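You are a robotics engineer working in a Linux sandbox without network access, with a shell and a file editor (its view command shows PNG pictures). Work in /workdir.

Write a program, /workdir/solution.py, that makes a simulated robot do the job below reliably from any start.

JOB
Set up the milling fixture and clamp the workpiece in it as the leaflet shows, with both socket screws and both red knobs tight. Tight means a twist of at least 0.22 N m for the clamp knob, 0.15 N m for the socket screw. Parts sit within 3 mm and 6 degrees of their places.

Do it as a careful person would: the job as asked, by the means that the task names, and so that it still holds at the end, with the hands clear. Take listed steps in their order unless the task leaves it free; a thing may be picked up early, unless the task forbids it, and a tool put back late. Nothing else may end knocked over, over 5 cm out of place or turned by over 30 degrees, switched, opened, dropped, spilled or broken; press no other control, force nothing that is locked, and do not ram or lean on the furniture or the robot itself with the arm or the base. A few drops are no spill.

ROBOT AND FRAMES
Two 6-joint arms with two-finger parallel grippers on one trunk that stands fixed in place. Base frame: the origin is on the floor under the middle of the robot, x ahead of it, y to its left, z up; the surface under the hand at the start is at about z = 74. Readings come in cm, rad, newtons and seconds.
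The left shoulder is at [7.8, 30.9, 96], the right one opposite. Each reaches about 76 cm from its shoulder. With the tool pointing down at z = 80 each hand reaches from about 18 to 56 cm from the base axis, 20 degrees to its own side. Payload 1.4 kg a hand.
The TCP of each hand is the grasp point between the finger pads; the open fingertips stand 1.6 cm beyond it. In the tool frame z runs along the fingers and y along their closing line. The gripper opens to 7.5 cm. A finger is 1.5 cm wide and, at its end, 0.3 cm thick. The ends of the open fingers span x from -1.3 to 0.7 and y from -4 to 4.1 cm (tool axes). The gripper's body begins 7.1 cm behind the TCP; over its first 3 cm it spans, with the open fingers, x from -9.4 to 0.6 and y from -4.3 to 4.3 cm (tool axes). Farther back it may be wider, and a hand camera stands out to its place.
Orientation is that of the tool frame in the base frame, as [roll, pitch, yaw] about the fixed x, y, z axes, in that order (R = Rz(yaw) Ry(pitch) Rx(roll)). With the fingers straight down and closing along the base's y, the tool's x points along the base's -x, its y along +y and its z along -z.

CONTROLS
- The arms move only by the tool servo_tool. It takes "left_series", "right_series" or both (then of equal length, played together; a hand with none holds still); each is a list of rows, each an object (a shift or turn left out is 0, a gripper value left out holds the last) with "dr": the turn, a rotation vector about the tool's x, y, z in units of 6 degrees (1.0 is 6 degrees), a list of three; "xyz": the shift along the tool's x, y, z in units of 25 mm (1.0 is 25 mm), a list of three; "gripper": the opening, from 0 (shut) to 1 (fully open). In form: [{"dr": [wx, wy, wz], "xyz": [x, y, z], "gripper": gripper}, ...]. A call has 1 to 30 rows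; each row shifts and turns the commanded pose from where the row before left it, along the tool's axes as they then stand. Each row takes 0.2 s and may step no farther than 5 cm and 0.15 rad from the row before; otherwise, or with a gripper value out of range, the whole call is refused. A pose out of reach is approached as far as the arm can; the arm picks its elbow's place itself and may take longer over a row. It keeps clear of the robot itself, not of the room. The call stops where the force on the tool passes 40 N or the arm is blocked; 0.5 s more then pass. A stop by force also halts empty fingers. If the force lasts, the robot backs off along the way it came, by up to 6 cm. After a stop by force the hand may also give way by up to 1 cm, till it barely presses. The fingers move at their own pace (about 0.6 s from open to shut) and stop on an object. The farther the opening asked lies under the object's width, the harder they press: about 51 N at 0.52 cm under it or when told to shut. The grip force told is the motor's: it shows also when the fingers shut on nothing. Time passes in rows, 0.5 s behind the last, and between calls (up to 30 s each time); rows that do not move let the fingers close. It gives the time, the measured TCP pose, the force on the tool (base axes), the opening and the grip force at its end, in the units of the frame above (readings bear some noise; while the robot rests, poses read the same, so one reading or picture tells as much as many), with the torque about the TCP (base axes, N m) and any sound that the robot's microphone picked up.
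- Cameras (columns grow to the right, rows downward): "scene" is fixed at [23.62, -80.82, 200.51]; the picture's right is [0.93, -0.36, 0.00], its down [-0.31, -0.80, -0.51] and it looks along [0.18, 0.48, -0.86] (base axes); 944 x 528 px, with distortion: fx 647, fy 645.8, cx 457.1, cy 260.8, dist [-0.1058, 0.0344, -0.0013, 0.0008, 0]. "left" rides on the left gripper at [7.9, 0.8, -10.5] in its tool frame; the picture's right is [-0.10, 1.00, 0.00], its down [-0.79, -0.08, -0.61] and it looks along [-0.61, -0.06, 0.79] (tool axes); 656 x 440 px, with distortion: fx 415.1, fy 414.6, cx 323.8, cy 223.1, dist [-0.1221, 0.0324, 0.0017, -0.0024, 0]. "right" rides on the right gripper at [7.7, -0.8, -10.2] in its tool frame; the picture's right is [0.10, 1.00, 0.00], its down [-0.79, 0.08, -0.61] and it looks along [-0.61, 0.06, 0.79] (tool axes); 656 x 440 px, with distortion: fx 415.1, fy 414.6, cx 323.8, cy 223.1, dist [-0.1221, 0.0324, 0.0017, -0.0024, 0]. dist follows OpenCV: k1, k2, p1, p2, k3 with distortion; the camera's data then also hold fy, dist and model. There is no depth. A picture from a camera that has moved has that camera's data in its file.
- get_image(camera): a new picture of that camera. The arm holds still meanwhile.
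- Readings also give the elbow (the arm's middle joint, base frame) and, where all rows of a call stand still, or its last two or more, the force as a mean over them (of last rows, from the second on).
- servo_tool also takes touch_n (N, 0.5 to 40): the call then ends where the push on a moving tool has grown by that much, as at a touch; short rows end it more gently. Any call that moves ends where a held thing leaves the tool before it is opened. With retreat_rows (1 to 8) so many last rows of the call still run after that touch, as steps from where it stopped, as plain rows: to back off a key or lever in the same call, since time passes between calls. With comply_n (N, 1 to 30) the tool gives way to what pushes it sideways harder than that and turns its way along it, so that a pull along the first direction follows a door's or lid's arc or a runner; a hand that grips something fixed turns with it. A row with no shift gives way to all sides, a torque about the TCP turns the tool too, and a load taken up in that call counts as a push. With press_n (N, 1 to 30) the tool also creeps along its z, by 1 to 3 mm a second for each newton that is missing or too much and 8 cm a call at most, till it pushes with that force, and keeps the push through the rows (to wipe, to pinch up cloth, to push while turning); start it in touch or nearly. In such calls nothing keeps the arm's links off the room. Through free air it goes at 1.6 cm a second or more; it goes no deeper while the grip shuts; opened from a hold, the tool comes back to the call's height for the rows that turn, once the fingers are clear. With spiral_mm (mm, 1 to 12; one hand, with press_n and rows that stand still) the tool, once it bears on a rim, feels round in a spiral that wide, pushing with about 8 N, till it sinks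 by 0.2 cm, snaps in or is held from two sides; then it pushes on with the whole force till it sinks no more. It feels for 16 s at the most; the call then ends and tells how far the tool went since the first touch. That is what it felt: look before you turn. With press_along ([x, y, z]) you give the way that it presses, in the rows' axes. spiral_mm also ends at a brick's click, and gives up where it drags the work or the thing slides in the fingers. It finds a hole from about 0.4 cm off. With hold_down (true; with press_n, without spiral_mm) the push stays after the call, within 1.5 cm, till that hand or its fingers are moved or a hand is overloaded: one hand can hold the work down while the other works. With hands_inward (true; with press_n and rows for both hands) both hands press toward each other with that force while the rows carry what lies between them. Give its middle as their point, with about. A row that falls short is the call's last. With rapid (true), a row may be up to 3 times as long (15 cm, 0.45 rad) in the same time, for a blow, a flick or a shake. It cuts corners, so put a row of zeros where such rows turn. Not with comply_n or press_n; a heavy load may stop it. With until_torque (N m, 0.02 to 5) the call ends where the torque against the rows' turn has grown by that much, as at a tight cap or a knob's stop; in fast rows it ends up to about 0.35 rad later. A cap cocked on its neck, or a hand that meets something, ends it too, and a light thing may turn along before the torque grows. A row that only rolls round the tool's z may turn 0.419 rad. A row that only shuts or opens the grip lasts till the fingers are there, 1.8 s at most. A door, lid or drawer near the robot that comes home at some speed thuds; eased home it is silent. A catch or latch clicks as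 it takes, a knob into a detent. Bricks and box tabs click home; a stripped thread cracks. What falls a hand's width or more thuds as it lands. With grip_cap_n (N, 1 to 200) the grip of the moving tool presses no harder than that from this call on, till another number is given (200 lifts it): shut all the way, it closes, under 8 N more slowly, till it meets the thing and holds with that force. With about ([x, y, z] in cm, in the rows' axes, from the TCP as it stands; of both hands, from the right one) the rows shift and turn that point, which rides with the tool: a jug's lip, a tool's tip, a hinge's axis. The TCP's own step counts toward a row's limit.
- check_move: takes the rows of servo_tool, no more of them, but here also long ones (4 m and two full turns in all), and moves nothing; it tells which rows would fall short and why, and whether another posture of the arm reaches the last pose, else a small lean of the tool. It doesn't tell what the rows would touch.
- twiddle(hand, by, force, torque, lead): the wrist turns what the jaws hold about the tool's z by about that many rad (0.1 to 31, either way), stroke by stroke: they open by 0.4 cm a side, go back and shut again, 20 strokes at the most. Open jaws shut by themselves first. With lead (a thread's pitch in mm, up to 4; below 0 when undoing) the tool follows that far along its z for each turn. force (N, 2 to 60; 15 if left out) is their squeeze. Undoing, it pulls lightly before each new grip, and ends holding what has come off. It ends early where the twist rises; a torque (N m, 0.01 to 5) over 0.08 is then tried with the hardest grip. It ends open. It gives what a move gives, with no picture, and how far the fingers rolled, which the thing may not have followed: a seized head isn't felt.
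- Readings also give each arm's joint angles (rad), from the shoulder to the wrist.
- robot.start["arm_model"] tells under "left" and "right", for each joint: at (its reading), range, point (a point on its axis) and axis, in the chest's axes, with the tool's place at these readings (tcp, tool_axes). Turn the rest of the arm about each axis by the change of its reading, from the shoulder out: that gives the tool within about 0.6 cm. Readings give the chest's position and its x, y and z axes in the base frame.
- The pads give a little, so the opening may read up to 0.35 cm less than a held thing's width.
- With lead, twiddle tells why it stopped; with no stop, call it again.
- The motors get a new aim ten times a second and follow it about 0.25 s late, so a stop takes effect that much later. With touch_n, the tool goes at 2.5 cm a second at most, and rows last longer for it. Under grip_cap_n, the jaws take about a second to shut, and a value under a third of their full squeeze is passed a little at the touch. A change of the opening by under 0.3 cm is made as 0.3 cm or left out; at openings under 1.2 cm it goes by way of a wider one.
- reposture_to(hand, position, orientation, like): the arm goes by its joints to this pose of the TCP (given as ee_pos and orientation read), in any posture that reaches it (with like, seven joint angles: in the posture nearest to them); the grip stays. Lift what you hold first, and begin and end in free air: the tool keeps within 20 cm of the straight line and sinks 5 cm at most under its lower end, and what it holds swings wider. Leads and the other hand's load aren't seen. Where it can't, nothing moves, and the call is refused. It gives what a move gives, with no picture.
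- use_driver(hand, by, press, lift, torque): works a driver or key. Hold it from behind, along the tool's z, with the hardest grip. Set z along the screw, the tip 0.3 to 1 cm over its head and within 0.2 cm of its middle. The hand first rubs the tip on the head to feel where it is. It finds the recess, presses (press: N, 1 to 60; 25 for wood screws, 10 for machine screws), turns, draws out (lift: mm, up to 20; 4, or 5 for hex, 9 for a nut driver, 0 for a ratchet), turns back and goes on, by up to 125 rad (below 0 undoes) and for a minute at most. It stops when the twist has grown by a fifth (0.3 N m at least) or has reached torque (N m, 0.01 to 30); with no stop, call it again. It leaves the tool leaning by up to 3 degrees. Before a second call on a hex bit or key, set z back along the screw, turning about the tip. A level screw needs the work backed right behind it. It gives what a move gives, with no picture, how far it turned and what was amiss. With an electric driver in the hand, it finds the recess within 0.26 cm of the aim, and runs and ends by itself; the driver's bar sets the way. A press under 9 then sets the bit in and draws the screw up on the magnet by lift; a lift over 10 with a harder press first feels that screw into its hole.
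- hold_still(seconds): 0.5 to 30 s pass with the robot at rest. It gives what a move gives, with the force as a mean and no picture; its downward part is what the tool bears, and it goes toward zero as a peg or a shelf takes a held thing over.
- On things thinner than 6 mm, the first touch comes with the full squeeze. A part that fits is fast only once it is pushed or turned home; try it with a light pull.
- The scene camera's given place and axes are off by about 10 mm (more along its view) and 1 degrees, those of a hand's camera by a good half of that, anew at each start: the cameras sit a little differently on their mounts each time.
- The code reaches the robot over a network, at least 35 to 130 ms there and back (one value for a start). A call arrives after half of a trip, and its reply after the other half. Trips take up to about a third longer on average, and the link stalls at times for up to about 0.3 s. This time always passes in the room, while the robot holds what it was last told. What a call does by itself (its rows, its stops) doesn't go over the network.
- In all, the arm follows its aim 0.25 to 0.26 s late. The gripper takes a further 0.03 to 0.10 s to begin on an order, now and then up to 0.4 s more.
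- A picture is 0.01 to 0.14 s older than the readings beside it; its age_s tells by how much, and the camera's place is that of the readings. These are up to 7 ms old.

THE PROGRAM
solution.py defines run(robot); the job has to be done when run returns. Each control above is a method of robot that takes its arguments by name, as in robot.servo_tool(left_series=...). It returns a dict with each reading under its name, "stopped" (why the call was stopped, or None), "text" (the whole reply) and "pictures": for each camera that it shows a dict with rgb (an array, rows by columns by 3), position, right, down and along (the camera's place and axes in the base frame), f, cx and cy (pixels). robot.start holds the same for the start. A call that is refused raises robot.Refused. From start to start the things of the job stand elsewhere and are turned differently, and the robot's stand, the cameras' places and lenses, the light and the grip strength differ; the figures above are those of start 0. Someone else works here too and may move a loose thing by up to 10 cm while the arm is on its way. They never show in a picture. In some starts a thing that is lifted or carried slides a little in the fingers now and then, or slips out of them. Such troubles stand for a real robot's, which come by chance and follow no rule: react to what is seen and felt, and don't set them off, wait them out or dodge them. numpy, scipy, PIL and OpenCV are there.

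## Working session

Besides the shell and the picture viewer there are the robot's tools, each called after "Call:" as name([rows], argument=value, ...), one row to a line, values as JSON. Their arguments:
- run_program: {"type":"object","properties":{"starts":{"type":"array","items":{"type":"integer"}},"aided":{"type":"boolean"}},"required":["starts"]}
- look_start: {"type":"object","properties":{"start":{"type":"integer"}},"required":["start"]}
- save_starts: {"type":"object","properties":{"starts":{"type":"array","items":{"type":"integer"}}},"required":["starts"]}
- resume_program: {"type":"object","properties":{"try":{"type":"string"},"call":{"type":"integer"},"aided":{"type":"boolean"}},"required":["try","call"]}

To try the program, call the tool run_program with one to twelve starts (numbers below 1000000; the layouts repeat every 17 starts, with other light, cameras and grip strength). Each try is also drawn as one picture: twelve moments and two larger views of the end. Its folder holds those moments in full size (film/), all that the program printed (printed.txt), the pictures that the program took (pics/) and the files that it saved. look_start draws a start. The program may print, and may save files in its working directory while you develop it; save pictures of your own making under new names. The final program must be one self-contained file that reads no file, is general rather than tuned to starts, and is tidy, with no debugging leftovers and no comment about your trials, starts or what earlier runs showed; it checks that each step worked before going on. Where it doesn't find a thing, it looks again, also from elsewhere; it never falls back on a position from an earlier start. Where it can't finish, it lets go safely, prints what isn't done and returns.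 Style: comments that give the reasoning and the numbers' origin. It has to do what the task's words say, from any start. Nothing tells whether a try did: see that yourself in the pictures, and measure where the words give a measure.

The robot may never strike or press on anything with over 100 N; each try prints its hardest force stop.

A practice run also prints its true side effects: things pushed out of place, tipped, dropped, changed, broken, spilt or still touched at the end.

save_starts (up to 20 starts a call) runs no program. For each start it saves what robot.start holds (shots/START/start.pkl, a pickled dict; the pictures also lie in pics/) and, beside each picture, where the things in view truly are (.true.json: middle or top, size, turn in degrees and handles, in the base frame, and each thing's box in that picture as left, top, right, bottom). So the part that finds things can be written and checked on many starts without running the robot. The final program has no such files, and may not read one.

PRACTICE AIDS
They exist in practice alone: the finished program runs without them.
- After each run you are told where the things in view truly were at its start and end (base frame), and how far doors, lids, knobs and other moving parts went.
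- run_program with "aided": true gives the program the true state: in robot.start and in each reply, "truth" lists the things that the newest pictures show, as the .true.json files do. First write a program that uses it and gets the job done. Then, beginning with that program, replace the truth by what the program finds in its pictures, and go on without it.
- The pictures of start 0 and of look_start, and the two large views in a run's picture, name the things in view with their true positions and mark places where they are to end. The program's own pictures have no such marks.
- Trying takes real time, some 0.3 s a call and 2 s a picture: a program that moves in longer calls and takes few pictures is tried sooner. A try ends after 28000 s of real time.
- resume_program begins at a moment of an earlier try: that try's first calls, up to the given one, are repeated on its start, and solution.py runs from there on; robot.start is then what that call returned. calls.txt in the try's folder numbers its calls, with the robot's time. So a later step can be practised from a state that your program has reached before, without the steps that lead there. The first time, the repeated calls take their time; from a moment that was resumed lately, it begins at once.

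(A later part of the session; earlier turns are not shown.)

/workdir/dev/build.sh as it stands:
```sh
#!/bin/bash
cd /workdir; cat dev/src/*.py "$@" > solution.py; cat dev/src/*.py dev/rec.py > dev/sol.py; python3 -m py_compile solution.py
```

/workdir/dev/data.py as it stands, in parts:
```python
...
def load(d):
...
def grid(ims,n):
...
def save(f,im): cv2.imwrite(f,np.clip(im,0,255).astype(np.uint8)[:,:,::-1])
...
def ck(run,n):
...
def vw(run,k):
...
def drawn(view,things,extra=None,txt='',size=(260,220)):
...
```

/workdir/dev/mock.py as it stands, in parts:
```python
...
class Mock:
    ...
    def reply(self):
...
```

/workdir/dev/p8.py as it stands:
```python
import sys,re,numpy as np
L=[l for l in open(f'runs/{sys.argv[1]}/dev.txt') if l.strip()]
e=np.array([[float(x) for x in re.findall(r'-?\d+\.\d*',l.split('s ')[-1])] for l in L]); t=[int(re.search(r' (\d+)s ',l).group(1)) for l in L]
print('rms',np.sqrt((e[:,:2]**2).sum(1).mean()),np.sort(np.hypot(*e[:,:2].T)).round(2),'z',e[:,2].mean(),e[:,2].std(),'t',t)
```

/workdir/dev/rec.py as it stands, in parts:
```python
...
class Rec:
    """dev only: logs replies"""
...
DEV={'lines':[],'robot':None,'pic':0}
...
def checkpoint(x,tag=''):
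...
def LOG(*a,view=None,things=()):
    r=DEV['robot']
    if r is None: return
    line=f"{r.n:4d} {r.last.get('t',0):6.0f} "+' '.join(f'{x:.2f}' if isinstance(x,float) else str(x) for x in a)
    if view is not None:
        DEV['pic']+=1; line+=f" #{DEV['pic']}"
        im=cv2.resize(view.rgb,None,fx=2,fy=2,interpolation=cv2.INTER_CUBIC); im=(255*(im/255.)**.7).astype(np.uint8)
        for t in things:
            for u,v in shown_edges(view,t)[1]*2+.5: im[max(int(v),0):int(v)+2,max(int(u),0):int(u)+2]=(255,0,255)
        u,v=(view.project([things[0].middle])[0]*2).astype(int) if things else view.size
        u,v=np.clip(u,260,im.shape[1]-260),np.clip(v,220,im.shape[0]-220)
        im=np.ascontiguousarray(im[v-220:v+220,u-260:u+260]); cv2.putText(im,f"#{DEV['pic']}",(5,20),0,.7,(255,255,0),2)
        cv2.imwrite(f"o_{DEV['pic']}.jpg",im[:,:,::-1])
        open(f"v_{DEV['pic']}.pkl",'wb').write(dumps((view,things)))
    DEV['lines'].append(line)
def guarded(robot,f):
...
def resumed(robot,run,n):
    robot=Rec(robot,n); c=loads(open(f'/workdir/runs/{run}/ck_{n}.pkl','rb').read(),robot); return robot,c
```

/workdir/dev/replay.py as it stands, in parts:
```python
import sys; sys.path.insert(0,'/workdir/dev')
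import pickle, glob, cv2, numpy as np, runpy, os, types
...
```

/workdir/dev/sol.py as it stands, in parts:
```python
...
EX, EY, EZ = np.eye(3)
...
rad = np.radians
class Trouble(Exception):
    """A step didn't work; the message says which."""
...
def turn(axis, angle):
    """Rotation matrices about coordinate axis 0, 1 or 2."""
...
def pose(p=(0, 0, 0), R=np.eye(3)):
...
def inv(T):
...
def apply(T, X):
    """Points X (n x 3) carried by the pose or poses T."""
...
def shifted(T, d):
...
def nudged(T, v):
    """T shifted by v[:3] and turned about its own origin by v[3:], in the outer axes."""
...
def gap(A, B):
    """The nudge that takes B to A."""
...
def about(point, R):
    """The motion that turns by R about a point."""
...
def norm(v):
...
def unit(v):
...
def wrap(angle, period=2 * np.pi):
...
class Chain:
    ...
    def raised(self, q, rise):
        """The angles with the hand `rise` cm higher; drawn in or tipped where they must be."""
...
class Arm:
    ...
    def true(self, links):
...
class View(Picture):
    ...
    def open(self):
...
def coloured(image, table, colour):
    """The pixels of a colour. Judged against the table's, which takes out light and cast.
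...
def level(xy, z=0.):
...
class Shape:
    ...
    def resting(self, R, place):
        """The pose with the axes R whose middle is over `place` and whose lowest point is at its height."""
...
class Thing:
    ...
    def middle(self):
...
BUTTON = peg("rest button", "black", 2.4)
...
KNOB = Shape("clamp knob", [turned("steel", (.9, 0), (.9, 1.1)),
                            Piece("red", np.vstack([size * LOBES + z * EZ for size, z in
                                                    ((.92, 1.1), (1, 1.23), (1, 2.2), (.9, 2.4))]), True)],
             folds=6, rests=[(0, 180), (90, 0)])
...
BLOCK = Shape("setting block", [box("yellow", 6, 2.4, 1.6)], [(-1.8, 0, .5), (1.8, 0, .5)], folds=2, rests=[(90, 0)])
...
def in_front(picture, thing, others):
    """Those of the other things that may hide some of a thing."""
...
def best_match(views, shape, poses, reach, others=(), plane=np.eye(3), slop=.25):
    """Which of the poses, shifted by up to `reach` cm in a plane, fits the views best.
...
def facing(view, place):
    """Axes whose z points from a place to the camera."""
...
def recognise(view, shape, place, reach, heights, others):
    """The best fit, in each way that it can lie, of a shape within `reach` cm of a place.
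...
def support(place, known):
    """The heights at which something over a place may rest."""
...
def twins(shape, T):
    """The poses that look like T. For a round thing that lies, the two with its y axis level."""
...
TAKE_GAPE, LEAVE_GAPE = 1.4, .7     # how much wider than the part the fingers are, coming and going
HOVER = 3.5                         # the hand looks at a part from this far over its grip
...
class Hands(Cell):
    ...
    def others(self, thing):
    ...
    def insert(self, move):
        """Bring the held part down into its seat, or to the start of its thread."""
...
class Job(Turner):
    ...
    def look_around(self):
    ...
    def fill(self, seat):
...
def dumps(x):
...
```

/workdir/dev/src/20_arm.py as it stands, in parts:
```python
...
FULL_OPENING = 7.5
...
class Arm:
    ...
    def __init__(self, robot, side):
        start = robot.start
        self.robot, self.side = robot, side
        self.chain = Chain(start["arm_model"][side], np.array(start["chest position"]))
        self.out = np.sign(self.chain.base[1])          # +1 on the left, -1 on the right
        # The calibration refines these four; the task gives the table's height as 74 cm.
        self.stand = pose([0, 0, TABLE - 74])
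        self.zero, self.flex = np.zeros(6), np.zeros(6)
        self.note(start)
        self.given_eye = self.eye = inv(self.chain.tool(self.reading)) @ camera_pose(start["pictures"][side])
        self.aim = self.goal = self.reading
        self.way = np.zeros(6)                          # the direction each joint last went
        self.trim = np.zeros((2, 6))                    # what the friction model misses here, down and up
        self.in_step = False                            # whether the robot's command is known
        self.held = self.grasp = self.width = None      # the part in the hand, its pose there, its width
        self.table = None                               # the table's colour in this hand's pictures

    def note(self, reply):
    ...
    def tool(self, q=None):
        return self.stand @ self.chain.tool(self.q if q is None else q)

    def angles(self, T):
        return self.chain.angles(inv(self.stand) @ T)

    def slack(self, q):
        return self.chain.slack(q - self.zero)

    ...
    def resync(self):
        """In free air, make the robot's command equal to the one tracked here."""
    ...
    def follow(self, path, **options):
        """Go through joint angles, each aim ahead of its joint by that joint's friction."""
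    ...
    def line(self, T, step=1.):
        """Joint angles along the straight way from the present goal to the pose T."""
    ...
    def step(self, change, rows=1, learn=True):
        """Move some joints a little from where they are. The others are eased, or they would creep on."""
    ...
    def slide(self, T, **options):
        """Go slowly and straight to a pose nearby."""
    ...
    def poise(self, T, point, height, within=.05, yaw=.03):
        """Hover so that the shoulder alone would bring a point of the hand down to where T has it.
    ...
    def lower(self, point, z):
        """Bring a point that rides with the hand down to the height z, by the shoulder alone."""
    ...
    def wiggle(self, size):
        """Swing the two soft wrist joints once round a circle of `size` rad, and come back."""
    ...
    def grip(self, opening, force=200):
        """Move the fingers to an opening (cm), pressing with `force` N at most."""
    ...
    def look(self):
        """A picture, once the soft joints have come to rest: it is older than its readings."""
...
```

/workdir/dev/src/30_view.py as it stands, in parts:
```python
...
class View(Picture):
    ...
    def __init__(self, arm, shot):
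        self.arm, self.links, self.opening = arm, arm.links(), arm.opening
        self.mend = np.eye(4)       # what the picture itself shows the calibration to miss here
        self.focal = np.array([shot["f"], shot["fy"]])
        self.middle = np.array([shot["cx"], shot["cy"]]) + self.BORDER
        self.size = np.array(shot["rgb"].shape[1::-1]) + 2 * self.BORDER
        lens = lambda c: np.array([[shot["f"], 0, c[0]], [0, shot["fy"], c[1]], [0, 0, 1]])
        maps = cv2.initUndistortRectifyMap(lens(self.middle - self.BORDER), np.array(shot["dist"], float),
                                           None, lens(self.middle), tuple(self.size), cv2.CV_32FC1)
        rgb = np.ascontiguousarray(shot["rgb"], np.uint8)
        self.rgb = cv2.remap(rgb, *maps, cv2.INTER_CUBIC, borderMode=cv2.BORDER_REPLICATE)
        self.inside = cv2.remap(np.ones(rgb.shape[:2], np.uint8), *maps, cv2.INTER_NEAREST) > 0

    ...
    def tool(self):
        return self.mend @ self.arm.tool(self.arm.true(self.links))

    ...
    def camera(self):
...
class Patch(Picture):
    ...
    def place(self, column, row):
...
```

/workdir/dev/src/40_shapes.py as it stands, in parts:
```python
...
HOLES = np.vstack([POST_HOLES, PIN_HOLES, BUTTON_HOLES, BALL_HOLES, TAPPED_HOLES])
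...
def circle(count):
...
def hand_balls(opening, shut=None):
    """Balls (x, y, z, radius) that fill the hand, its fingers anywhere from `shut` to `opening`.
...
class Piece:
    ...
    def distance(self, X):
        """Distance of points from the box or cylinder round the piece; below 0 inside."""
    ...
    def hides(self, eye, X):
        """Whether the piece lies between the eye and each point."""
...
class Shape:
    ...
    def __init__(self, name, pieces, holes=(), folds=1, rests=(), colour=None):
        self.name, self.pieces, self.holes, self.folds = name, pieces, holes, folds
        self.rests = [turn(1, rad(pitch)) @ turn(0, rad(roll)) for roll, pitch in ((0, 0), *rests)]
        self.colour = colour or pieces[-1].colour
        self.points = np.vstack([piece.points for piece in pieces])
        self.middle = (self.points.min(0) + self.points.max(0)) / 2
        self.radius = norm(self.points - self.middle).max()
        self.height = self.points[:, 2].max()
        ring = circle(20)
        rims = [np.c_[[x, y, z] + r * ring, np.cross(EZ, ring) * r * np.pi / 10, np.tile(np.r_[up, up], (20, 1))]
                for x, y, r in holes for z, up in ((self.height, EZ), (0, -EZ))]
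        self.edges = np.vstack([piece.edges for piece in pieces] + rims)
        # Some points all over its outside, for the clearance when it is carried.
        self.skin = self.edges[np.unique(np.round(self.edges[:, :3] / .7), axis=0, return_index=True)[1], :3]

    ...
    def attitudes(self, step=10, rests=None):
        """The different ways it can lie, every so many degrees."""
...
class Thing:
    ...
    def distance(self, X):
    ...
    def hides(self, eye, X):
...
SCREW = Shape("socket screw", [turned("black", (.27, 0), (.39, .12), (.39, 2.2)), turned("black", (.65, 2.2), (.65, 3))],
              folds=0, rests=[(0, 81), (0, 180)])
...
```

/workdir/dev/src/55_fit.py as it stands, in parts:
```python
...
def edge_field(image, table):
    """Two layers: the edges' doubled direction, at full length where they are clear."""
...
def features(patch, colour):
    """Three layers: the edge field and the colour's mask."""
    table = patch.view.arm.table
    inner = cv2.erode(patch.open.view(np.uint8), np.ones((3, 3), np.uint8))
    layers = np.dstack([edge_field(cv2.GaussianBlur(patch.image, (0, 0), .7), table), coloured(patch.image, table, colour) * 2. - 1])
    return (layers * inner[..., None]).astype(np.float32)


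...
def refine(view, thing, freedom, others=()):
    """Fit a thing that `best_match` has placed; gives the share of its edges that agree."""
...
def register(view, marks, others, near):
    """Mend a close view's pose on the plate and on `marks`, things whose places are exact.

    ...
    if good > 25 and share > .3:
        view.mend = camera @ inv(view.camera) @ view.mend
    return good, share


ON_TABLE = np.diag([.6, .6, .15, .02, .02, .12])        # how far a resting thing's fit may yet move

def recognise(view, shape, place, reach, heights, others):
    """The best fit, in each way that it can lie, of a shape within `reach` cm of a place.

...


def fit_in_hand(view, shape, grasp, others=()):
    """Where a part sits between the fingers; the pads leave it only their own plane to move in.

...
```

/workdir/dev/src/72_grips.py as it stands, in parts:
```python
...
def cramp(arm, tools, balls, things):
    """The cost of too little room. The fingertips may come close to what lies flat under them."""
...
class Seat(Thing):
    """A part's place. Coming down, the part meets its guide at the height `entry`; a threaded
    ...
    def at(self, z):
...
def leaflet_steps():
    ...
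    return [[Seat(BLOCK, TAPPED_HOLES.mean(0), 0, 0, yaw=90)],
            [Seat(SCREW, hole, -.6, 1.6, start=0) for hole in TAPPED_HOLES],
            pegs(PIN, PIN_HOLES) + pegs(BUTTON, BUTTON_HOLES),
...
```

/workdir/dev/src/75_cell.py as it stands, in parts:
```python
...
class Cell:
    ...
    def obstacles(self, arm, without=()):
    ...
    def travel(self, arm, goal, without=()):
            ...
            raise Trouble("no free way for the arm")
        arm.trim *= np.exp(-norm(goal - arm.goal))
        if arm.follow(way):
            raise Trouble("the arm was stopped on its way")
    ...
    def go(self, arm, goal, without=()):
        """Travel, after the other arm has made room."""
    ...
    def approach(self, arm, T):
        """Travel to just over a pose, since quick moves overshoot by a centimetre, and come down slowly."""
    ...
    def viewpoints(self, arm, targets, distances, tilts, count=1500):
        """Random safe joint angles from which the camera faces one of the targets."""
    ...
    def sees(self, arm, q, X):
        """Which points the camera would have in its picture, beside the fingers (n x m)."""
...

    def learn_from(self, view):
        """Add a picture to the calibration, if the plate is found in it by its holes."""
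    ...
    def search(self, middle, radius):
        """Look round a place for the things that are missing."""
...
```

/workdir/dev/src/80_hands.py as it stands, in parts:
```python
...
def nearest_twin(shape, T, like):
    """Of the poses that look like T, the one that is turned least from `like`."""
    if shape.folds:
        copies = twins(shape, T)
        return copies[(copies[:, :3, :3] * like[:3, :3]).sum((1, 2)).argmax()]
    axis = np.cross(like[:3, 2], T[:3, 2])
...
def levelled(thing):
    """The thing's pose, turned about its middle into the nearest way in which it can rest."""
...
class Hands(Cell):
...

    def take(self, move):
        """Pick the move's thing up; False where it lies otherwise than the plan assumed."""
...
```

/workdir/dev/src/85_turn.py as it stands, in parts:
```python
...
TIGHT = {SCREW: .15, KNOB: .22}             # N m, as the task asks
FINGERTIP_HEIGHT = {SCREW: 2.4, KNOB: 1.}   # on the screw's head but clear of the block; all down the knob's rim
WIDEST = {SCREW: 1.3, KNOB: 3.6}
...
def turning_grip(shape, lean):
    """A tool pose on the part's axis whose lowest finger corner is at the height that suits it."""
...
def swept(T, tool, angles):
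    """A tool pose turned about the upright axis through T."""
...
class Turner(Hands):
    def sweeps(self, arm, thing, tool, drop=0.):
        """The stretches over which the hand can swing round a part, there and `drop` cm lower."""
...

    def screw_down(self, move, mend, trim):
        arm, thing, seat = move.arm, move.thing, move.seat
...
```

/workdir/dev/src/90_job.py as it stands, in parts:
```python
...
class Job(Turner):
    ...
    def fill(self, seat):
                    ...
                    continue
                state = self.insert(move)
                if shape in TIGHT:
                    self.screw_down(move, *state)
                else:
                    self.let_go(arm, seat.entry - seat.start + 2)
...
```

```bash
cd /workdir; python3 dev/p8.py 021_start4
```

```text
rms 0.08064324728911487 [0.   0.02 0.02 0.02 0.02 0.03 0.04 0.04 0.04 0.04 0.05 0.05 0.05 0.06
 0.06 0.07 0.07 0.07 0.07 0.08 0.08 0.09 0.09 0.1  0.1  0.12 0.12 0.12
 0.15 0.18] z -0.08466666666666667 0.2011920033754379 t [3, 8, 1, 2, 6, 2, 6, 9, 9, 2, 1, 1, 4, 2, 4, 6, 4, 2, 6, 13, 1, 9, 2, 4, 9, 8, 1, 8, 7, 1]
```

```bash
cd /workdir; dev/build.sh dev/rec.py dev/e8.py; cat > dev/t5.py <<'E'
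import sys; sys.path.insert(0,'dev')
from data import *
run='016_start0'; c=ck(run,602); ims=[]
th=[t for t in c.things if t.shape is BUTTON]; print([t.middle for t in th])
for k in (33,34,40):
    v,_=vw(run,k); t=min(th,key=lambda t:norm(t.middle-[-3.2,18.2,-.8])); others=c.others(t)
    print(support(t.middle,others))
    for q,f in recognise(v,BUTTON,t.middle,2,support(t.middle,others),others): print(round(q,2),f.middle,f.T[2,2].round(1))
    plane=facing(v,t.middle); print(best_match([v],BUTTON,[BUTTON.resting(np.eye(3),level(t.middle[:2],-2))],2,others,plane,0)[0], [o.shape.name for o in in_front(v,t,others)])
    ims.append(drawn(v,[t])); m=coloured(v.image,v.arm.table,'black'); v.rgb=np.where(m[...,None],np.uint8([0,255,0]),v.rgb); ims.append(drawn(v,[t]))
save('v/a.png',grid(ims[::2]+ims[1::2],3))
E
python3 dev/t5.py
```

```text
[array([-3.13, 18.22, -0.8 ]), array([ 8.94, 24.09, -0.8 ])]
[-2.0]
0.36 [-2.68 17.5  -1.18] -0.0
0.34 [-3.06 17.99 -0.68] -1.0
0.32 [-3.74 19.13 -0.82] 1.0
0.46137092 ['plug block']
[-2.0]
0.32 [-3.79 19.18 -0.77] 1.0
0.31 [-3.17 18.17 -0.76] -1.0
0.28 [-2.98 18.13 -1.23] -0.0
0.43932572 ['plug block']
[-2.0]
0.61 [-3.11 18.06 -0.92] 1.0
0.34 [-2.74 17.57 -1.1 ] -0.0
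0.34 [-3.06 17.97 -0.68] -1.0
0.47650623 ['plug block']
```

View /workdir/v/a.png

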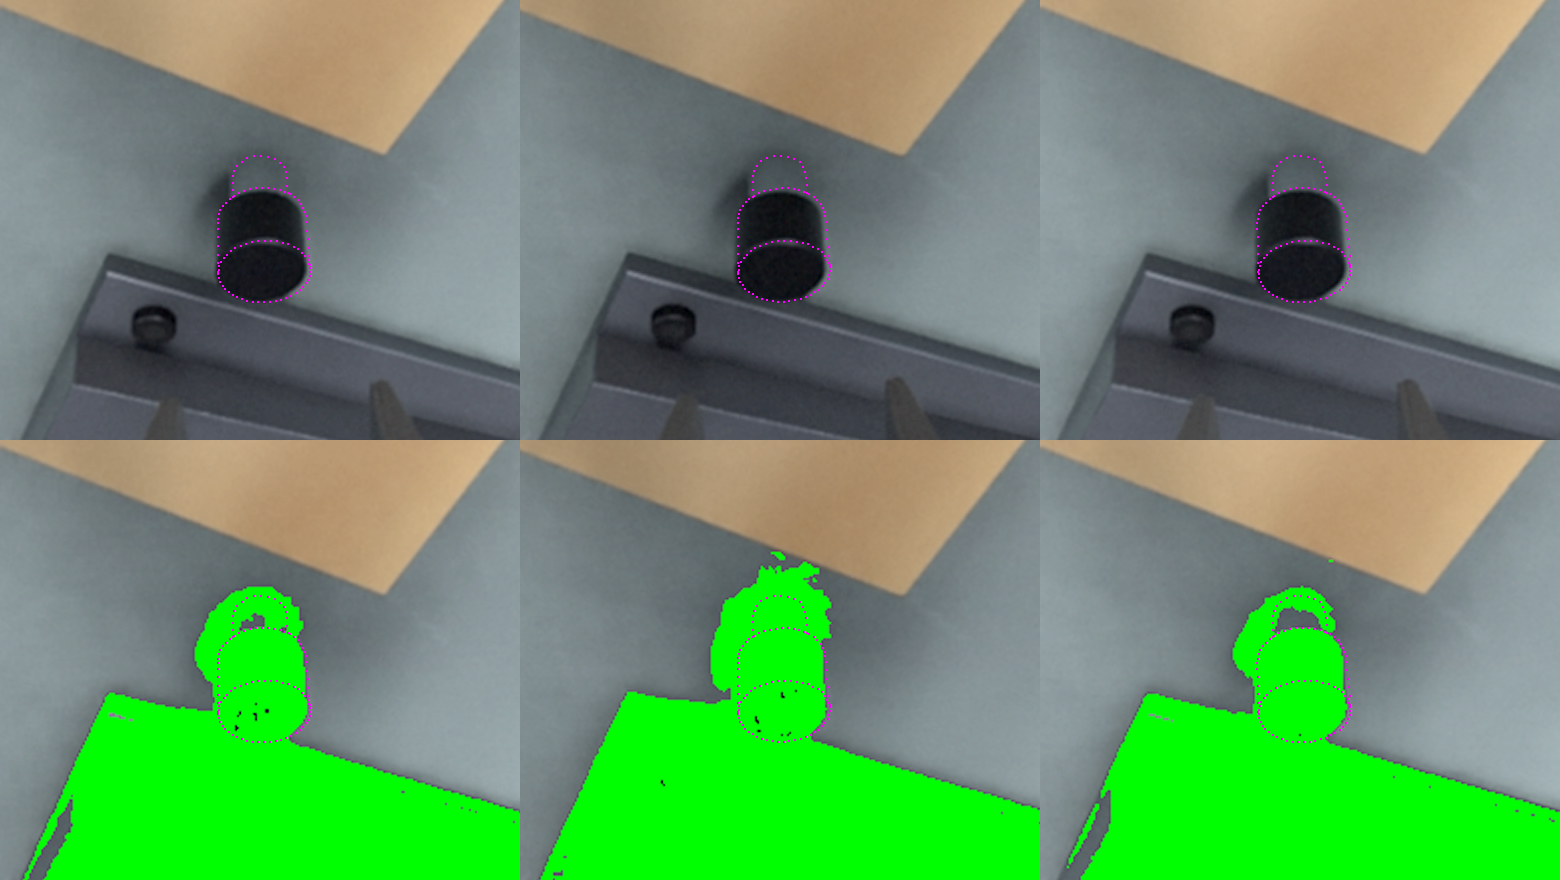

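```bash
cd /workdir; cat dev/truth.py; python3 - <<'E'
import pickle,json
st,log=pickle.load(open('runs/021_start4/log.pkl','rb'))
print(log[5][2].keys(), log[5][2]['pictures'].keys()); print(log[5][2]['text'][:600])
j=json.load(open('shots/0/pics/000_scene.true.json')) if False else None
import glob; f=glob.glob('shots/0/**/*scene*.true.json',recursive=True)[0]; j=json.load(open(f)); print(type(j)); print(json.dumps(j)[:900])
E
```

```text
import json,glob,pickle,numpy as np
ORIGIN={0:(47,-5),1:(47,5),2:(42,-15),3:(52,-10),4:(42,-10),5:(42,-5),6:(52,-5),7:(47,-10),8:(47,-15),9:(52,0),10:(47,-5),11:(47,5),12:(52,-10),14:(52,-10),13:(42,-5),15:(42,0),16:(47,0)}
def truth(s):
    s%=17; T={}
    for f in glob.glob(f'/workdir/shots/{s}/pics/*.true.json'):
        for t in json.load(open(f))['things']: T[t['name'],tuple(np.round(t['centre']))]=t
    for f in glob.glob(f'/workdir/runs/01[123]_start{s}/views.pkl'):
        for t in pickle.load(open(f,'rb'))[1]:
            if not any(k[0]==t['name'] and np.linalg.norm(np.array(k[1])-t['centre'])<1.5 for k in T): T[t['name'],tuple(np.round(t['centre']))]=t
    o=np.r_[ORIGIN[s],76]-[.2,0,0]
    return [dict(name=t['name'],c=(np.array(t['centre'])-o).round(2).tolist(),size=t['size'],yaw=t['yaw'],tilt=t['tilt']) for t in T.values()]
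if __name__=='__main__':
    import sys
    for t in truth(int(sys.argv[1])): print(t)
dict_keys(['stopped', 'text', 't', 'left_ee_pos', 'left_orientation', 'left_ft_force', 'left_mean force', 'left_wrist_torque', 'left_opening', 'left_grasp_force', 'left_joint angles', 'left_elbow', 'right_ee_pos', 'right_orientation', 'right_ft_force', 'right_mean force', 'right_wrist_torque', 'right_opening', 'right_grasp_force', 'right_joint angles', 'right_elbow', "right joints allow a turn about the tool's z of", 'chest position', 'chest axes', 'pictures']) dict_keys([])
t: 228.2
left_ee_pos: [17.31, 55.14, 100.98]
left_orientation: [3.093, 0.075, -2.0]
left_ft_force: [0.2, -0.1, -0.4]
left_mean force: [0.02, -0.34, -1.06]
left_wrist_torque: [0.01, -0.01, -0.04]
left_opening: 7.5
left_grasp_force: 0.0
left_joint angles: [-1.122, 0.12, 0.0, 1.569, 1.379, 1.62, 0.021]
left_elbow: [8.21, 34.6, 122.2]
right_ee_pos: [44.14, -38.25, 86.93]
right_orientation: [-3.091, -0.145, -2.815]
right_ft_force: [0.2, -0.1, -0.1]
right_mean force: [-0.24, 0.48, 0.32]
right_wrist_torque: [-0.02, 0.03, 0.0]
right_opening: 7.5
right_grasp_force: 0.3
right_joint angles: [-0.119, 0.78
<class 'dict'>
{"time_s": 0.0, "things": [{"name": "rest button", "centre": [56.0, 19.0, 75.2], "size": [1.6, 1.6, 2.4], "yaw": -86.0, "tilt": 0, "foot_top_z": [74.0, 76.4], "box": [435, 156, 441, 166]}, {"name": "rest button", "centre": [43.6, 13.3, 75.2], "size": [1.6, 1.6, 2.4], "yaw": -178.0, "tilt": 0, "foot_top_z": [74.0, 76.4]}, {"name": "shoulder pin", "centre": [61.1, 23.4, 75.9], "size": [1.6, 1.6, 3.9], "yaw": 106.0, "tilt": 0, "foot_top_z": [74.0, 77.9], "box": [448, 136, 454, 148]}, {"name": "shoulder pin", "centre": [54.6, 13.0, 75.9], "size": [1.6, 1.6, 3.9], "yaw": 173.0, "tilt": 0, "foot_top_z": [74.0, 77.9],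 "box": [438, 173, 445, 185]}, {"name": "heel post", "centre": [32.3, 36.0, 76.1], "size": [1.6, 1.6, 4.2], "yaw": 127.0, "tilt": 0, "foot_top_z": [74.0, 78.2], "box": [324, 130, 332, 141]}, {"name": "heel post", "centre": [37.0, 10.3, 76.1], "size": [1.6, 1.6, 4.2], "yaw": -26.0, 
```

```bash
cd /workdir; python3 - <<'E'
def sub(f,*pairs):
    p='/workdir/dev/src/'+f; s=open(p).read()
    for a,b in zip(pairs[::2],pairs[1::2]):
        assert s.count(a)==1,(f,a,s.count(a)); s=s.replace(a,b)
    open(p,'w').write(s)
open('/workdir/dev/ed.py','w').write('''def sub(f,*pairs):
    p='/workdir/dev/src/'+f; s=open(p).read()
    for a,b in zip(pairs[::2],pairs[1::2]):
        assert s.count(a)==1,(f,a,s.count(a)); s=s.replace(a,b)
    open(p,'w').write(s)
def cut(f,a,b,new):
    p='/workdir/dev/src/'+f; s=open(p).read()
    i=s.index(a); j=s.index(b,i+1) if b else len(s); open(p,'w').write(s[:i]+new+s[j:])
''')
sub('20_arm.py',
'''        self.note(start)
''','''        self.shift = np.zeros(3)                        # what a close picture showed the calibration to miss here
        self.note(start)
''',
'''        return self.stand @ self.chain.tool(self.q if q is None else q)''','''        return shifted(self.stand @ self.chain.tool(self.q if q is None else q), self.shift)''',
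'''        return self.chain.angles(inv(self.stand) @ T)''','''        return self.chain.angles(inv(self.stand) @ shifted(T, -self.shift))''')
sub('30_view.py',
'''        self.mend = np.eye(4)       # what the picture itself shows the calibration to miss here
''','''        self.mend = pose(arm.shift)     # what the calibration misses here
''',
'''        return self.mend @ self.arm.tool(self.arm.true(self.links))''','''        return self.mend @ self.arm.stand @ self.arm.chain.tool(self.arm.true(self.links))''')
sub('40_shapes.py',
'''        self.edges = np.vstack([piece.edges for piece in pieces] + rims)
''','''        # Bare steel mirrors the table and hardly shows: beside a coloured piece its edges count half.
        faint = lambda piece: np.repeat([1, .5 if piece.colour == "steel" != self.colour else 1, 1, 1], 3)
        self.edges = np.vstack([piece.edges * faint(piece) for piece in pieces] + rims)
''')
sub('55_fit.py',
'''    layers = np.dstack([edge_field(cv2.GaussianBlur(patch.image, (0, 0), .7), table), coloured(patch.image, table, colour) * 2. - 1])
''','''    # Shadows pass for black too, so that colour counts the more the darker it is.
    worth = np.clip(1.6 - 3.5 * (patch.image / table).mean(2), 0, 1) if colour == "black" else 1.
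    layers = np.dstack([edge_field(cv2.GaussianBlur(patch.image, (0, 0), .7), table),
                        np.where(coloured(patch.image, table, colour), worth, -1)])
''',
'''        view.mend = camera @ inv(view.camera) @ view.mend
''','''        view.mend = camera @ inv(view.camera) @ view.mend
        view.arm.shift = near - apply(inv(view.mend), [near])[0]
''')
sub('75_cell.py','''        arm.trim *= np.exp(-norm(goal - arm.goal))
''','''        fading = np.exp(-norm(goal - arm.goal))         # what was learnt holds only near where it was
        arm.trim, arm.shift = arm.trim * fading, arm.shift * fading
''',
'''    def learn_from(self, view):''','''    def close_look(self, place, radius, elevation=1.4):
        """A picture of a place from nearby, from as nearly `elevation` rad over the horizon as can be."""
        X = place + np.vstack([radius * circle(8), [[0, 0, 0]]])
        options = []
        for arm in self.arms:
            q = self.viewpoints(arm, place[None], (14, 22), (-.8, .7), 3000)
            q = q[self.sees(arm, q, X).all(1)] if len(q) else q
            if len(q):
                sight = (arm.tool(q) @ arm.eye)[:, :3, 3] - place
                cost = (3 * abs(np.arcsin(unit(sight)[:, 2]) - elevation) + .1 * norm(sight) + .3 * abs(q - arm.goal).max(1)
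                        - .1 * self.sees(arm, q, level(HOLES[norm(level(HOLES) - place) < 12])).sum(1) + 2 * (arm is not self.working))
                for k in cost.argsort()[:12]:
                    hidden = np.any([thing.hides(place + sight[k], X) & (thing.distance(X) > .3) for thing in self.things], 0)
                    options.append((cost[k] + 3 * hidden.mean(), arm, q[k]))
        if not options:
            raise Trouble("a place can't be looked at")
        _, arm, q = min(options, key=lambda option: option[0])
        self.go(arm, q)
        return arm.look()

    def learn_from(self, view):''')
E
python3 - <<'E'
import sys; sys.path.insert(0,'/workdir/dev')
from ed import *
cut('55_fit.py','def recognise(','def fit_in_hand','''def recognise(view, thing, reach, heights, others):
    """The best fits of a thing: about as it is thought to lie, and in each way that it can lie within `reach` cm.

    Gives (quality, thing) pairs, best first; the quality is the mean of the match and of the
    share of edges that agree.
    """
    shape, plane, fits = thing.shape, facing(view, thing.middle), []
    searches = [([thing.T], .5)] + [([shape.resting(R, level(thing.middle[:2], z)) for R in shape.attitudes(rests=[rest])], reach)
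                                    for rest, z in itertools.product(shape.rests, heights)]
    for poses, reach in searches:
        score, seen = best_match([view], shape, poses, reach, others, plane, 0)
        # It was shifted across the line of sight; along that line it gets back to its height.
        sight = seen.middle - view.camera[:3, 3]
        seen.T = shifted(seen.T, sight * np.clip((poses[0][2, 3] - seen.T[2, 3]) / min(sight[2], -1), -.3, .3))
        if score > .2:
            turns = rad([-10, -5, 0, 5, 10] if shape.folds or abs(seen.T[2, 2]) < .9 else [0])
            score, seen = best_match([view], shape, [about(seen.middle, R) @ seen.T for R in turn(2, turns)], .3, others, plane, 0)
            score += refine(view, seen, ON_TABLE, others)
        fits.append((score / 2, seen))
    return sorted(fits, key=lambda fit: -fit[0])


''')
sub('55_fit.py','def fit_in_hand(view, shape, grasp, others=()):','def fit_in_hand(view, shape, grasp, others=()):')
cut('80_hands.py','    def take(self, move):',None,'''    def register(self, view, near):
        return register(view, self.marks, [other for other in self.others(self.plate) if other not in self.marks], near)

    def reach_down(self, arm, T):
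        """From over a grip's pose, bring the open fingers down round the part."""
        tips = apply(T, [[0, 0, 1.3]])[0]
        now = lambda: apply(arm.tool(), [[0, 0, 1.3]])[0]
        over = shifted(T, EZ * (now()[2] - tips[2] - .4))
        for _ in range(3):
            if norm(gap(over, arm.tool())[:2]) > .25:
                arm.slide(over)
        arm.slide(shifted(T, .8 * EZ))
        arm.poise(T, tips, .6, .11, .05)
        for _ in range(3):
            if now()[2] > tips[2] + .12:
                arm.lower(now(), tips[2] - .05)

    def take(self, move):
        """Pick the move's thing up; False where it lies otherwise than the plan assumed."""
        arm, thing, shape = move.arm, move.thing, move.thing.shape
        arm.grip(move.width + TAKE_GAPE)
        self.approach(arm, shifted(move.start @ move.grip, HOVER * EZ))
        view = arm.look()
        others = self.others(thing)
        if self.plate.distance(thing.middle[None])[0] < 5:
            self.register(view, thing.middle)
        fits = recognise(view, thing, 2, support(thing.middle, others), others)
        quality, seen = fits[0]
        LOG('take', shape.name, arm.side, f'cost {move.cost:.1f} r{move.relays} lean {np.degrees(np.arccos(-arm.tool()[2,2])):.0f}', 'q', np.array([f[0] for f in fits[:3]]), 'off', seen.middle - thing.middle, view=view, things=[seen])
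        if quality < (.33 if shape.colour == "steel" else .45):
            self.things.remove(thing)
            self.search(thing.middle, 11)
            return False
        thing.T = levelled(seen)
        start = nearest_twin(shape, thing.T, move.start)
        off = gap(start, move.start)
        if norm(off[:3]) > 1 or norm(off[3:]) > .2:
            return False
        T = start @ move.grip
        self.reach_down(arm, T)
        miss = gap(inv(T) @ arm.tool(), np.eye(4))
        arm.grip(0)
        LOG('  grip miss', miss[:3], 'opening', arm.opening)
        if not move.width - .5 < arm.opening < move.width + .45:
            arm.grip(move.width + TAKE_GAPE)
            self.rise(arm, HOVER)
            return False
        arm.held, arm.width = thing, move.width
        arm.grasp = inv(nudged(np.eye(4), miss * [1, 0, 1, 0, 1, 0])) @ inv(move.grip)
        self.rise(arm, HOVER)
        return True

    def rise(self, arm, height):
        arm.goal = arm.q
        path = arm.line(shifted(arm.tool(), height * EZ), .6)
        if arm.slack(path).min() < .02:
            path = arm.chain.raised(arm.goal, np.linspace(0, height, 5)[1:])
        arm.follow(path)
        arm.resync()

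    def inspect(self, arm, seat=None):
        """Look at the part in the hand and, over a seat, at the plate."""
        view, thing = arm.look(), arm.held
        thing.T = view.tool @ arm.grasp
        share, grasp = fit_in_hand(view, thing.shape, arm.grasp, in_front(view, thing, self.things))
        change = gap(grasp, arm.grasp) * [1, 1, 1, 57, 57, 57]
        if share > .4:
            arm.grasp = grasp
        thing.T = view.tool @ arm.grasp
        fit = self.register(view, seat.at(seat.entry)[:3, 3]) if seat else (0, 0)
        thing.T = view.tool @ arm.grasp
        LOG(f'  hand {share:.2f}', change[[0, 2, 4]], f'reg {fit[0]} {fit[1]:.2f}', arm.shift, 'at', thing.T[:3, 3] - seat.at(seat.entry)[:3, 3] if seat else '', view=view, things=[thing] + (self.marks if seat else []))
        return view

    def let_go(self, arm, height):
        """Open as wide as there is room for, so that the rising fingers don't brush the part."""
        thing, arm.held = arm.held, None
        arm.step(np.zeros(6))
        tool, things = shifted(arm.tool(), .3 * EZ)[None], self.obstacles(arm, [thing])
        gapes = [gape for gape in (2.2, 1.4) if cramp(arm, tool, hand_balls(min(arm.width + gape, FULL_OPENING)), things)[0] < 2]
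        arm.grip(arm.width + max(gapes, default=LEAVE_GAPE))
        self.rise(arm, height)

    def lay_down(self, move):
        arm, thing = move.arm, move.thing
        self.approach(arm, shifted(move.end @ inv(arm.grasp), 1.3 * EZ))
        self.inspect(arm)
        end = nearest_twin(thing.shape, move.end, thing.T)
        arm.poise(end @ inv(arm.grasp), end[:3, 3], .8, .3, .1)
        arm.lower(arm.part()[:3, 3], end[2, 3] - .4)
        thing.T = arm.part()
        LOG('  laid', gap(thing.T, end))
        thing.T = shifted(levelled(thing), EZ * (end[2, 3] - thing.T[2, 3]))
        self.let_go(arm, HOVER)

    def line_up(self, arm, seat):
        """Poise the held part over its seat; it is looked at again if it had far to go."""
        for _ in range(3):
            self.inspect(arm, seat)
            before = arm.part()
            entry = nearest_twin(seat.shape, seat.at(seat.entry - .1), before)
            arm.poise(entry @ inv(arm.grasp), entry[:3, 3], .8, yaw=.012 if seat.shape.folds in (1, 2) else .05)
            LOG('  poise', *DEV['poise'])
            moved = gap(arm.part(), before)
            if norm(moved[:2]) < .8 and norm(moved[3:]) < .07:
                return

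    def insert(self, move):
        """Bring the held part down into its seat, or to the start of its thread."""
        arm, thing, seat = move.arm, move.thing, move.seat
        height = lambda: arm.part()[2, 3]
        self.approach(arm, shifted(move.end, EZ * (seat.entry + 1.4 - move.end[2, 3])) @ inv(arm.grasp))
        for attempt in range(5):
            self.line_up(arm, seat)
            arm.lower(arm.part()[:3, 3], max(seat.entry - .7, seat.start - .35))
            for size in (.03, .045, 0):
                LOG('  probe', arm.part()[:3, 3] - seat.at(seat.entry)[:3, 3], arm.force)
                inside = seat.entry == seat.start or height() < seat.entry - .35
                if inside or not size:
                    break
                arm.wiggle(size)
            if inside:
                break
            self.rise(arm, 1.3)
        else:
            raise Trouble(f"the {thing.shape.name} won't go in")
        if height() > seat.start + .15:
            arm.slide(shifted(arm.tool(), EZ * (seat.start - .35 - height())), learn=False)
            for size in (.04, .07, .1, 0) if seat.shape is not SCREW else (0,):
                LOG('  down', arm.part()[:3, 3] - seat.at(seat.start)[:3, 3], arm.force)
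                if height() < seat.start + .25 or not size:
                    break
                arm.wiggle(size)
        thing.T = nearest_twin(thing.shape, seat.at(seat.start), arm.part())


''')
sub('20_arm.py','''    def slack(self, q):''','''    def part(self):
        return self.tool() @ self.grasp

    def slack(self, q):''')
sub('72_grips.py','Seat(SCREW, hole, -.6, 1.6, start=0)','Seat(SCREW, hole, -.6, 1.6, start=.9)')
E
cat >> dev/rec.py <<'E'
ORIGIN={0:(47,-5),1:(47,5),2:(42,-15),3:(52,-10),4:(42,-10),5:(42,-5),6:(52,-5),7:(47,-10),8:(47,-15),9:(52,0),10:(47,-5),11:(47,5),12:(52,-10),14:(52,-10),13:(42,-5),15:(42,0),16:(47,0)}
def TRUTH(thing):
    """true middle (plate frame), yaw, tilt of the nearest thing of that kind"""
    r=DEV['robot']; t=r.reply.get('truth') if r and hasattr(r,'log') and r.log else None
    if not t: return None
    t=t['things'] if isinstance(t,dict) else t
    c=DEV.get('cell'); o=-c.arms[0].stand[:3,:3].T@c.arms[0].stand[:3,3]
    o=min((np.r_[x-.2,y,76] for x,y in ORIGIN.values()),key=lambda p:norm(p-o))
    own=[(np.array(x['centre'])-o,x['yaw'],x['tilt']) for x in t if x['name'].split()[-1]==thing.shape.name.split()[-1] and ('block' not in x['name'] or x['name']==thing.shape.name)]
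    return min(own,key=lambda x:norm(x[0]-thing.middle)) if own else None
E
python3 - <<'E'
p='/workdir/dev/rec.py'; s=open(p).read()
s=s.replace('''        DEV['pic']+=1; line+=f" #{DEV['pic']}"
''','''        DEV['pic']+=1; tr=TRUTH(things[0]) if things else None
        if tr is not None: line+=f" ERR{(things[0].middle-tr[0]).round(2)} y{tr[1]:.0f} t{tr[2]:.0f}"; view.truth=tr
        line+=f" #{DEV['pic']}"
''')
s=s.replace("robot); return robot,c","robot); DEV['cell']=c; return robot,c")
open(p,'w').write(s)
E
```

```text
(no output)
```

```bash
cd /workdir; python3 - <<'E'
import sys; sys.path.insert(0,'/workdir/dev')
from ed import *
cut('85_turn.py','    def screw_down(self',None,'''    def best_sweep(self, thing, drop):
        """The arm, its tool pose and the headings of the longest stroke round a part."""
        options = [(len(run) * (1 - .2 * abs(lean - .15)) + 3 * (arm is self.working), arm, tool, run)
                   for arm in self.arms for lean in rad(np.arange(-24, 43, 6))
                   for tool in [pose(thing.T[:3, 3]) @ turning_grip(thing.shape, lean)] for run in self.sweeps(arm, thing, tool, drop)]
        if not options:
            raise Trouble(f"there is no room to turn the {thing.shape.name}")
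        return max(options, key=lambda option: option[0])[1:]

    def stroke(self, arm, axis, angle, press, **options):
        """Swing the hand clockwise round an upright axis, its aim `press` cm too low."""
        tool, arm.goal = arm.tool(), arm.q
        angles = np.linspace(0, -angle, int(abs(angle) / .09) + 2)
        return arm.follow(arm.angles(shifted(swept(axis, tool, angles), -press * EZ)), **options)

    def twist(self, arm, axis):
        return arm.torque[2] + np.cross(arm.tool()[:3, 3] - axis[:3, 3], arm.force)[2] / 100

    def x_pull(self, arm):
        z = arm.tool()[2, 3]
        T = arm.tool()
        arm.slide(shifted(T, .6 * EZ), learn=False)
        up = arm.tool()[2, 3] - z
        F = arm.force[2]
        arm.slide(shifted(T, -.3 * EZ), learn=False)
        return up, F, arm.tool()[2, 3] - z

    def x_look(self, arm, thing, tag):
        view = arm.look()
        self.register(view, thing.middle)
        LOG(tag, view=view, things=[thing])

    def x_turn(self, thing, seat, cycles, first=True):
        shape = thing.shape
        axis = seat.T
        arm, tool, run = self.best_sweep(Thing(shape, seat.at(thing.T[2, 3])), thing.T[2, 3] - seat.T[2, 3])
        LOG('  run', arm.side, np.degrees(run[[0, -1]]), 'lean', np.degrees(np.arccos(-tool[2, 2])))
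        T = swept(axis, tool, run[:1])[0]
        if first:
            T = shifted(T, level(thing.head[:2] - axis[:2, 3])) if hasattr(thing, 'head') else T
        arm.grip(WIDEST[shape] + 1.4)
        self.approach(arm, shifted(T, 2 * EZ))
        self.x_look(arm, thing, '  over')
        hits = 0
        for count in range(cycles):
            self.reach_down(arm, T)
            miss = gap(inv(T) @ arm.tool(), np.eye(4))[:3]
            arm.grip(0)
            before, t0, o0 = arm.tool(), self.twist(arm, axis), arm.opening
            stopped = self.stroke(arm, axis, run[0] - run[-1], .4, until_torque=TIGHT[shape] * (1.5 + hits))
            moved = gap(arm.tool(), before)
            LOG('  stroke', miss, f'o {o0:.2f} {arm.opening:.2f} by {np.degrees(moved[5]):.0f} dz {moved[2]:.2f} T {t0:.2f} {self.twist(arm, axis):.2f}', arm.force)
            if count < 3 and not stopped:
                LOG('  pull', np.array(self.x_pull(arm)))
            hits += stopped
            arm.step(np.zeros(6))
            arm.grip(WIDEST[shape] + 1.4)
            self.rise(arm, 1.5)
            self.x_look(arm, thing, '  up')
            truth = TRUTH(thing)
            if truth is not None:
                thing.T = seat.at(truth[0][2] - shape.middle[2])
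            if hits > 3:
                break
            T = swept(axis, pose(thing.T[:3, 3]) @ turning_grip(shape, np.arccos(-tool[2, 2]) * np.sign(tool[0, 2] + 1e-9)), run[:1])[0]
            T = shifted(T, EZ * max(0, 1.8 + T[2, 3] * 0 - (thing.T[2, 3] + FINGERTIP_HEIGHT[shape])))
            now = arm.tool()
            back = wrap(np.arctan2(*T[1::-1, 1]) - np.arctan2(*now[1::-1, 1]) - 2.5) + 2.5
            arm.goal = arm.q
            arm.follow(arm.angles(swept(axis, shifted(T, 1.5 * EZ), np.linspace(-back, 0, int(abs(back) / .13) + 2))))
        self.rise(arm, 3)

    def x_screw(self, move):
        arm, thing, seat = move.arm, move.thing, move.seat
        self.let_go(arm, 3)
        view = self.close_look(seat.at(2)[:3, 3], 3)
        self.register(view, thing.middle)
        block = self.seats[0].part
        share = refine(view, block, np.diag([.2, .2, .005, .001, .001, .08]), [thing])
        LOG('  block', share, gap(block.T, self.seats[0].T) * [1, 1, 1, 57, 57, 57], view=view, things=[block])
        hole = min(apply(block.T, [[-1.8, 0, 0], [1.8, 0, 0]]), key=lambda p: norm(p - seat.T[:3, 3]))
        thing.T = pose(hole - .05 * EZ)
        share = refine(view, thing, np.diag([.1, .1, .05, .05, .05, .001]), [block])
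        thing.head = apply(thing.T, [[0, 0, 2.6]])[0]
        LOG('  screw', share, 'head', thing.head - seat.at(2.6)[:3, 3], view=view, things=[thing])
        seat.part = thing

    def x_knob(self, move):
        arm, thing, seat = move.arm, move.thing, move.seat
        axis = seat.T
        own = [run - 2 * np.pi * np.round(run.mean() / 2 / np.pi) for run in self.sweeps(arm, thing, arm.tool())]
        LOG('  runs', [np.degrees(run[[0, -1]]) for run in own])
        run = max(own, key=len)
        self.x_look(arm, thing, '  on')
        for k in range(3):
            before = arm.tool()
            self.stroke(arm, axis, -run[-1] / 3, .4)
            moved = gap(arm.tool(), before)
            LOG('  stroke', f'o {arm.opening:.2f} by {np.degrees(moved[5]):.0f} dz {moved[2]:.2f} T {self.twist(arm, axis):.2f}', arm.force)
            self.x_look(arm, thing, '  on')
            LOG('  pull', np.array(self.x_pull(arm)))
        arm.width = 3.6
        self.let_go(arm, 2)
        self.x_look(arm, thing, '  let go')
        seat.part = thing


''')
sub('90_job.py','''                state = self.insert(move)
                if shape in TIGHT:
                    self.screw_down(move, *state)
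''','''                if shape is SCREW:
                    block = self.seats[0].part
                    true = seat.T
                    seat.T = pose(level(min(apply(block.T, [[-1.8, 0, 0], [1.8, 0, 0]]), key=lambda p: norm(p - seat.T[:3, 3]))[:2], -.6))
                if shape is KNOB:
                    tool = seat.at(seat.start) @ inv(arm.grasp)
                    run = max(self.sweeps(arm, Thing(shape, seat.at(seat.start)), tool), key=len)
                    move.end = swept(seat.T, seat.at(seat.start), run[:1])[0]
                self.insert(move)
                if shape is SCREW:
                    seat.T = true
                    self.x_screw(move)
                elif shape is KNOB:
                    self.x_knob(move)
''','''        view = arm.look()
        register(view, self.marks, [other for other in self.others(self.plate) if other not in self.marks], thing.middle)
''','''        view = self.close_look(thing.middle, 3.3) if thing.shape is BLOCK else arm.look()
        self.register(view, thing.middle)
''')
sub('80_hands.py','''            entry = nearest_twin(seat.shape, seat.at(seat.entry - .1), before)
''','''            entry = nearest_twin(seat.shape, seat.at(seat.entry - .1), before)
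''','''    if shape.folds:
        copies = twins(shape, T)
        return copies[(copies[:, :3, :3] * like''','''    if shape.folds and not (shape is KNOB and T[2, 3] > 4):
        copies = twins(shape, T)
        return copies[(copies[:, :3, :3] * like''')
E
python3 - <<'E'
import pickle,glob
print({s:round(sum(pickle.load(open(f'/workdir/shots/{s}/start.pkl','rb'))['left_ee_pos']),1) for s in range(17)})
E
```

```text
{0: 169.6, 1: 143.6, 2: 169.5, 3: 168.5, 4: 128.7, 5: 130.6, 6: 136.6, 7: 144.0, 8: 159.0, 9: 141.0, 10: 130.8, 11: 153.8, 12: 129.0, 13: 133.8, 14: 167.8, 15: 142.0, 16: 169.8}
```

```bash
cd /workdir; cat > dev/e10.py <<'E'
def run(robot):
    screws=round(sum(robot.start['left_ee_pos']),1) in (169.6,128.7)
    robot=Rec(robot)
    def job():
        c=DEV['cell']=Job(robot); c.look_around()
        for seat in c.seats[:2] if screws else c.seats[3:7]+c.seats[8:-1]:
            checkpoint(c,seat.shape.name)
            c.fill(seat)
            if seat.shape in TIGHT:
                checkpoint(c,'turn'); c.x_turn(seat.part,seat,40)
        checkpoint(c,'end')
    guarded(robot,job)
E
dev/build.sh dev/rec.py dev/e10.py
```

```text
(no output)
```

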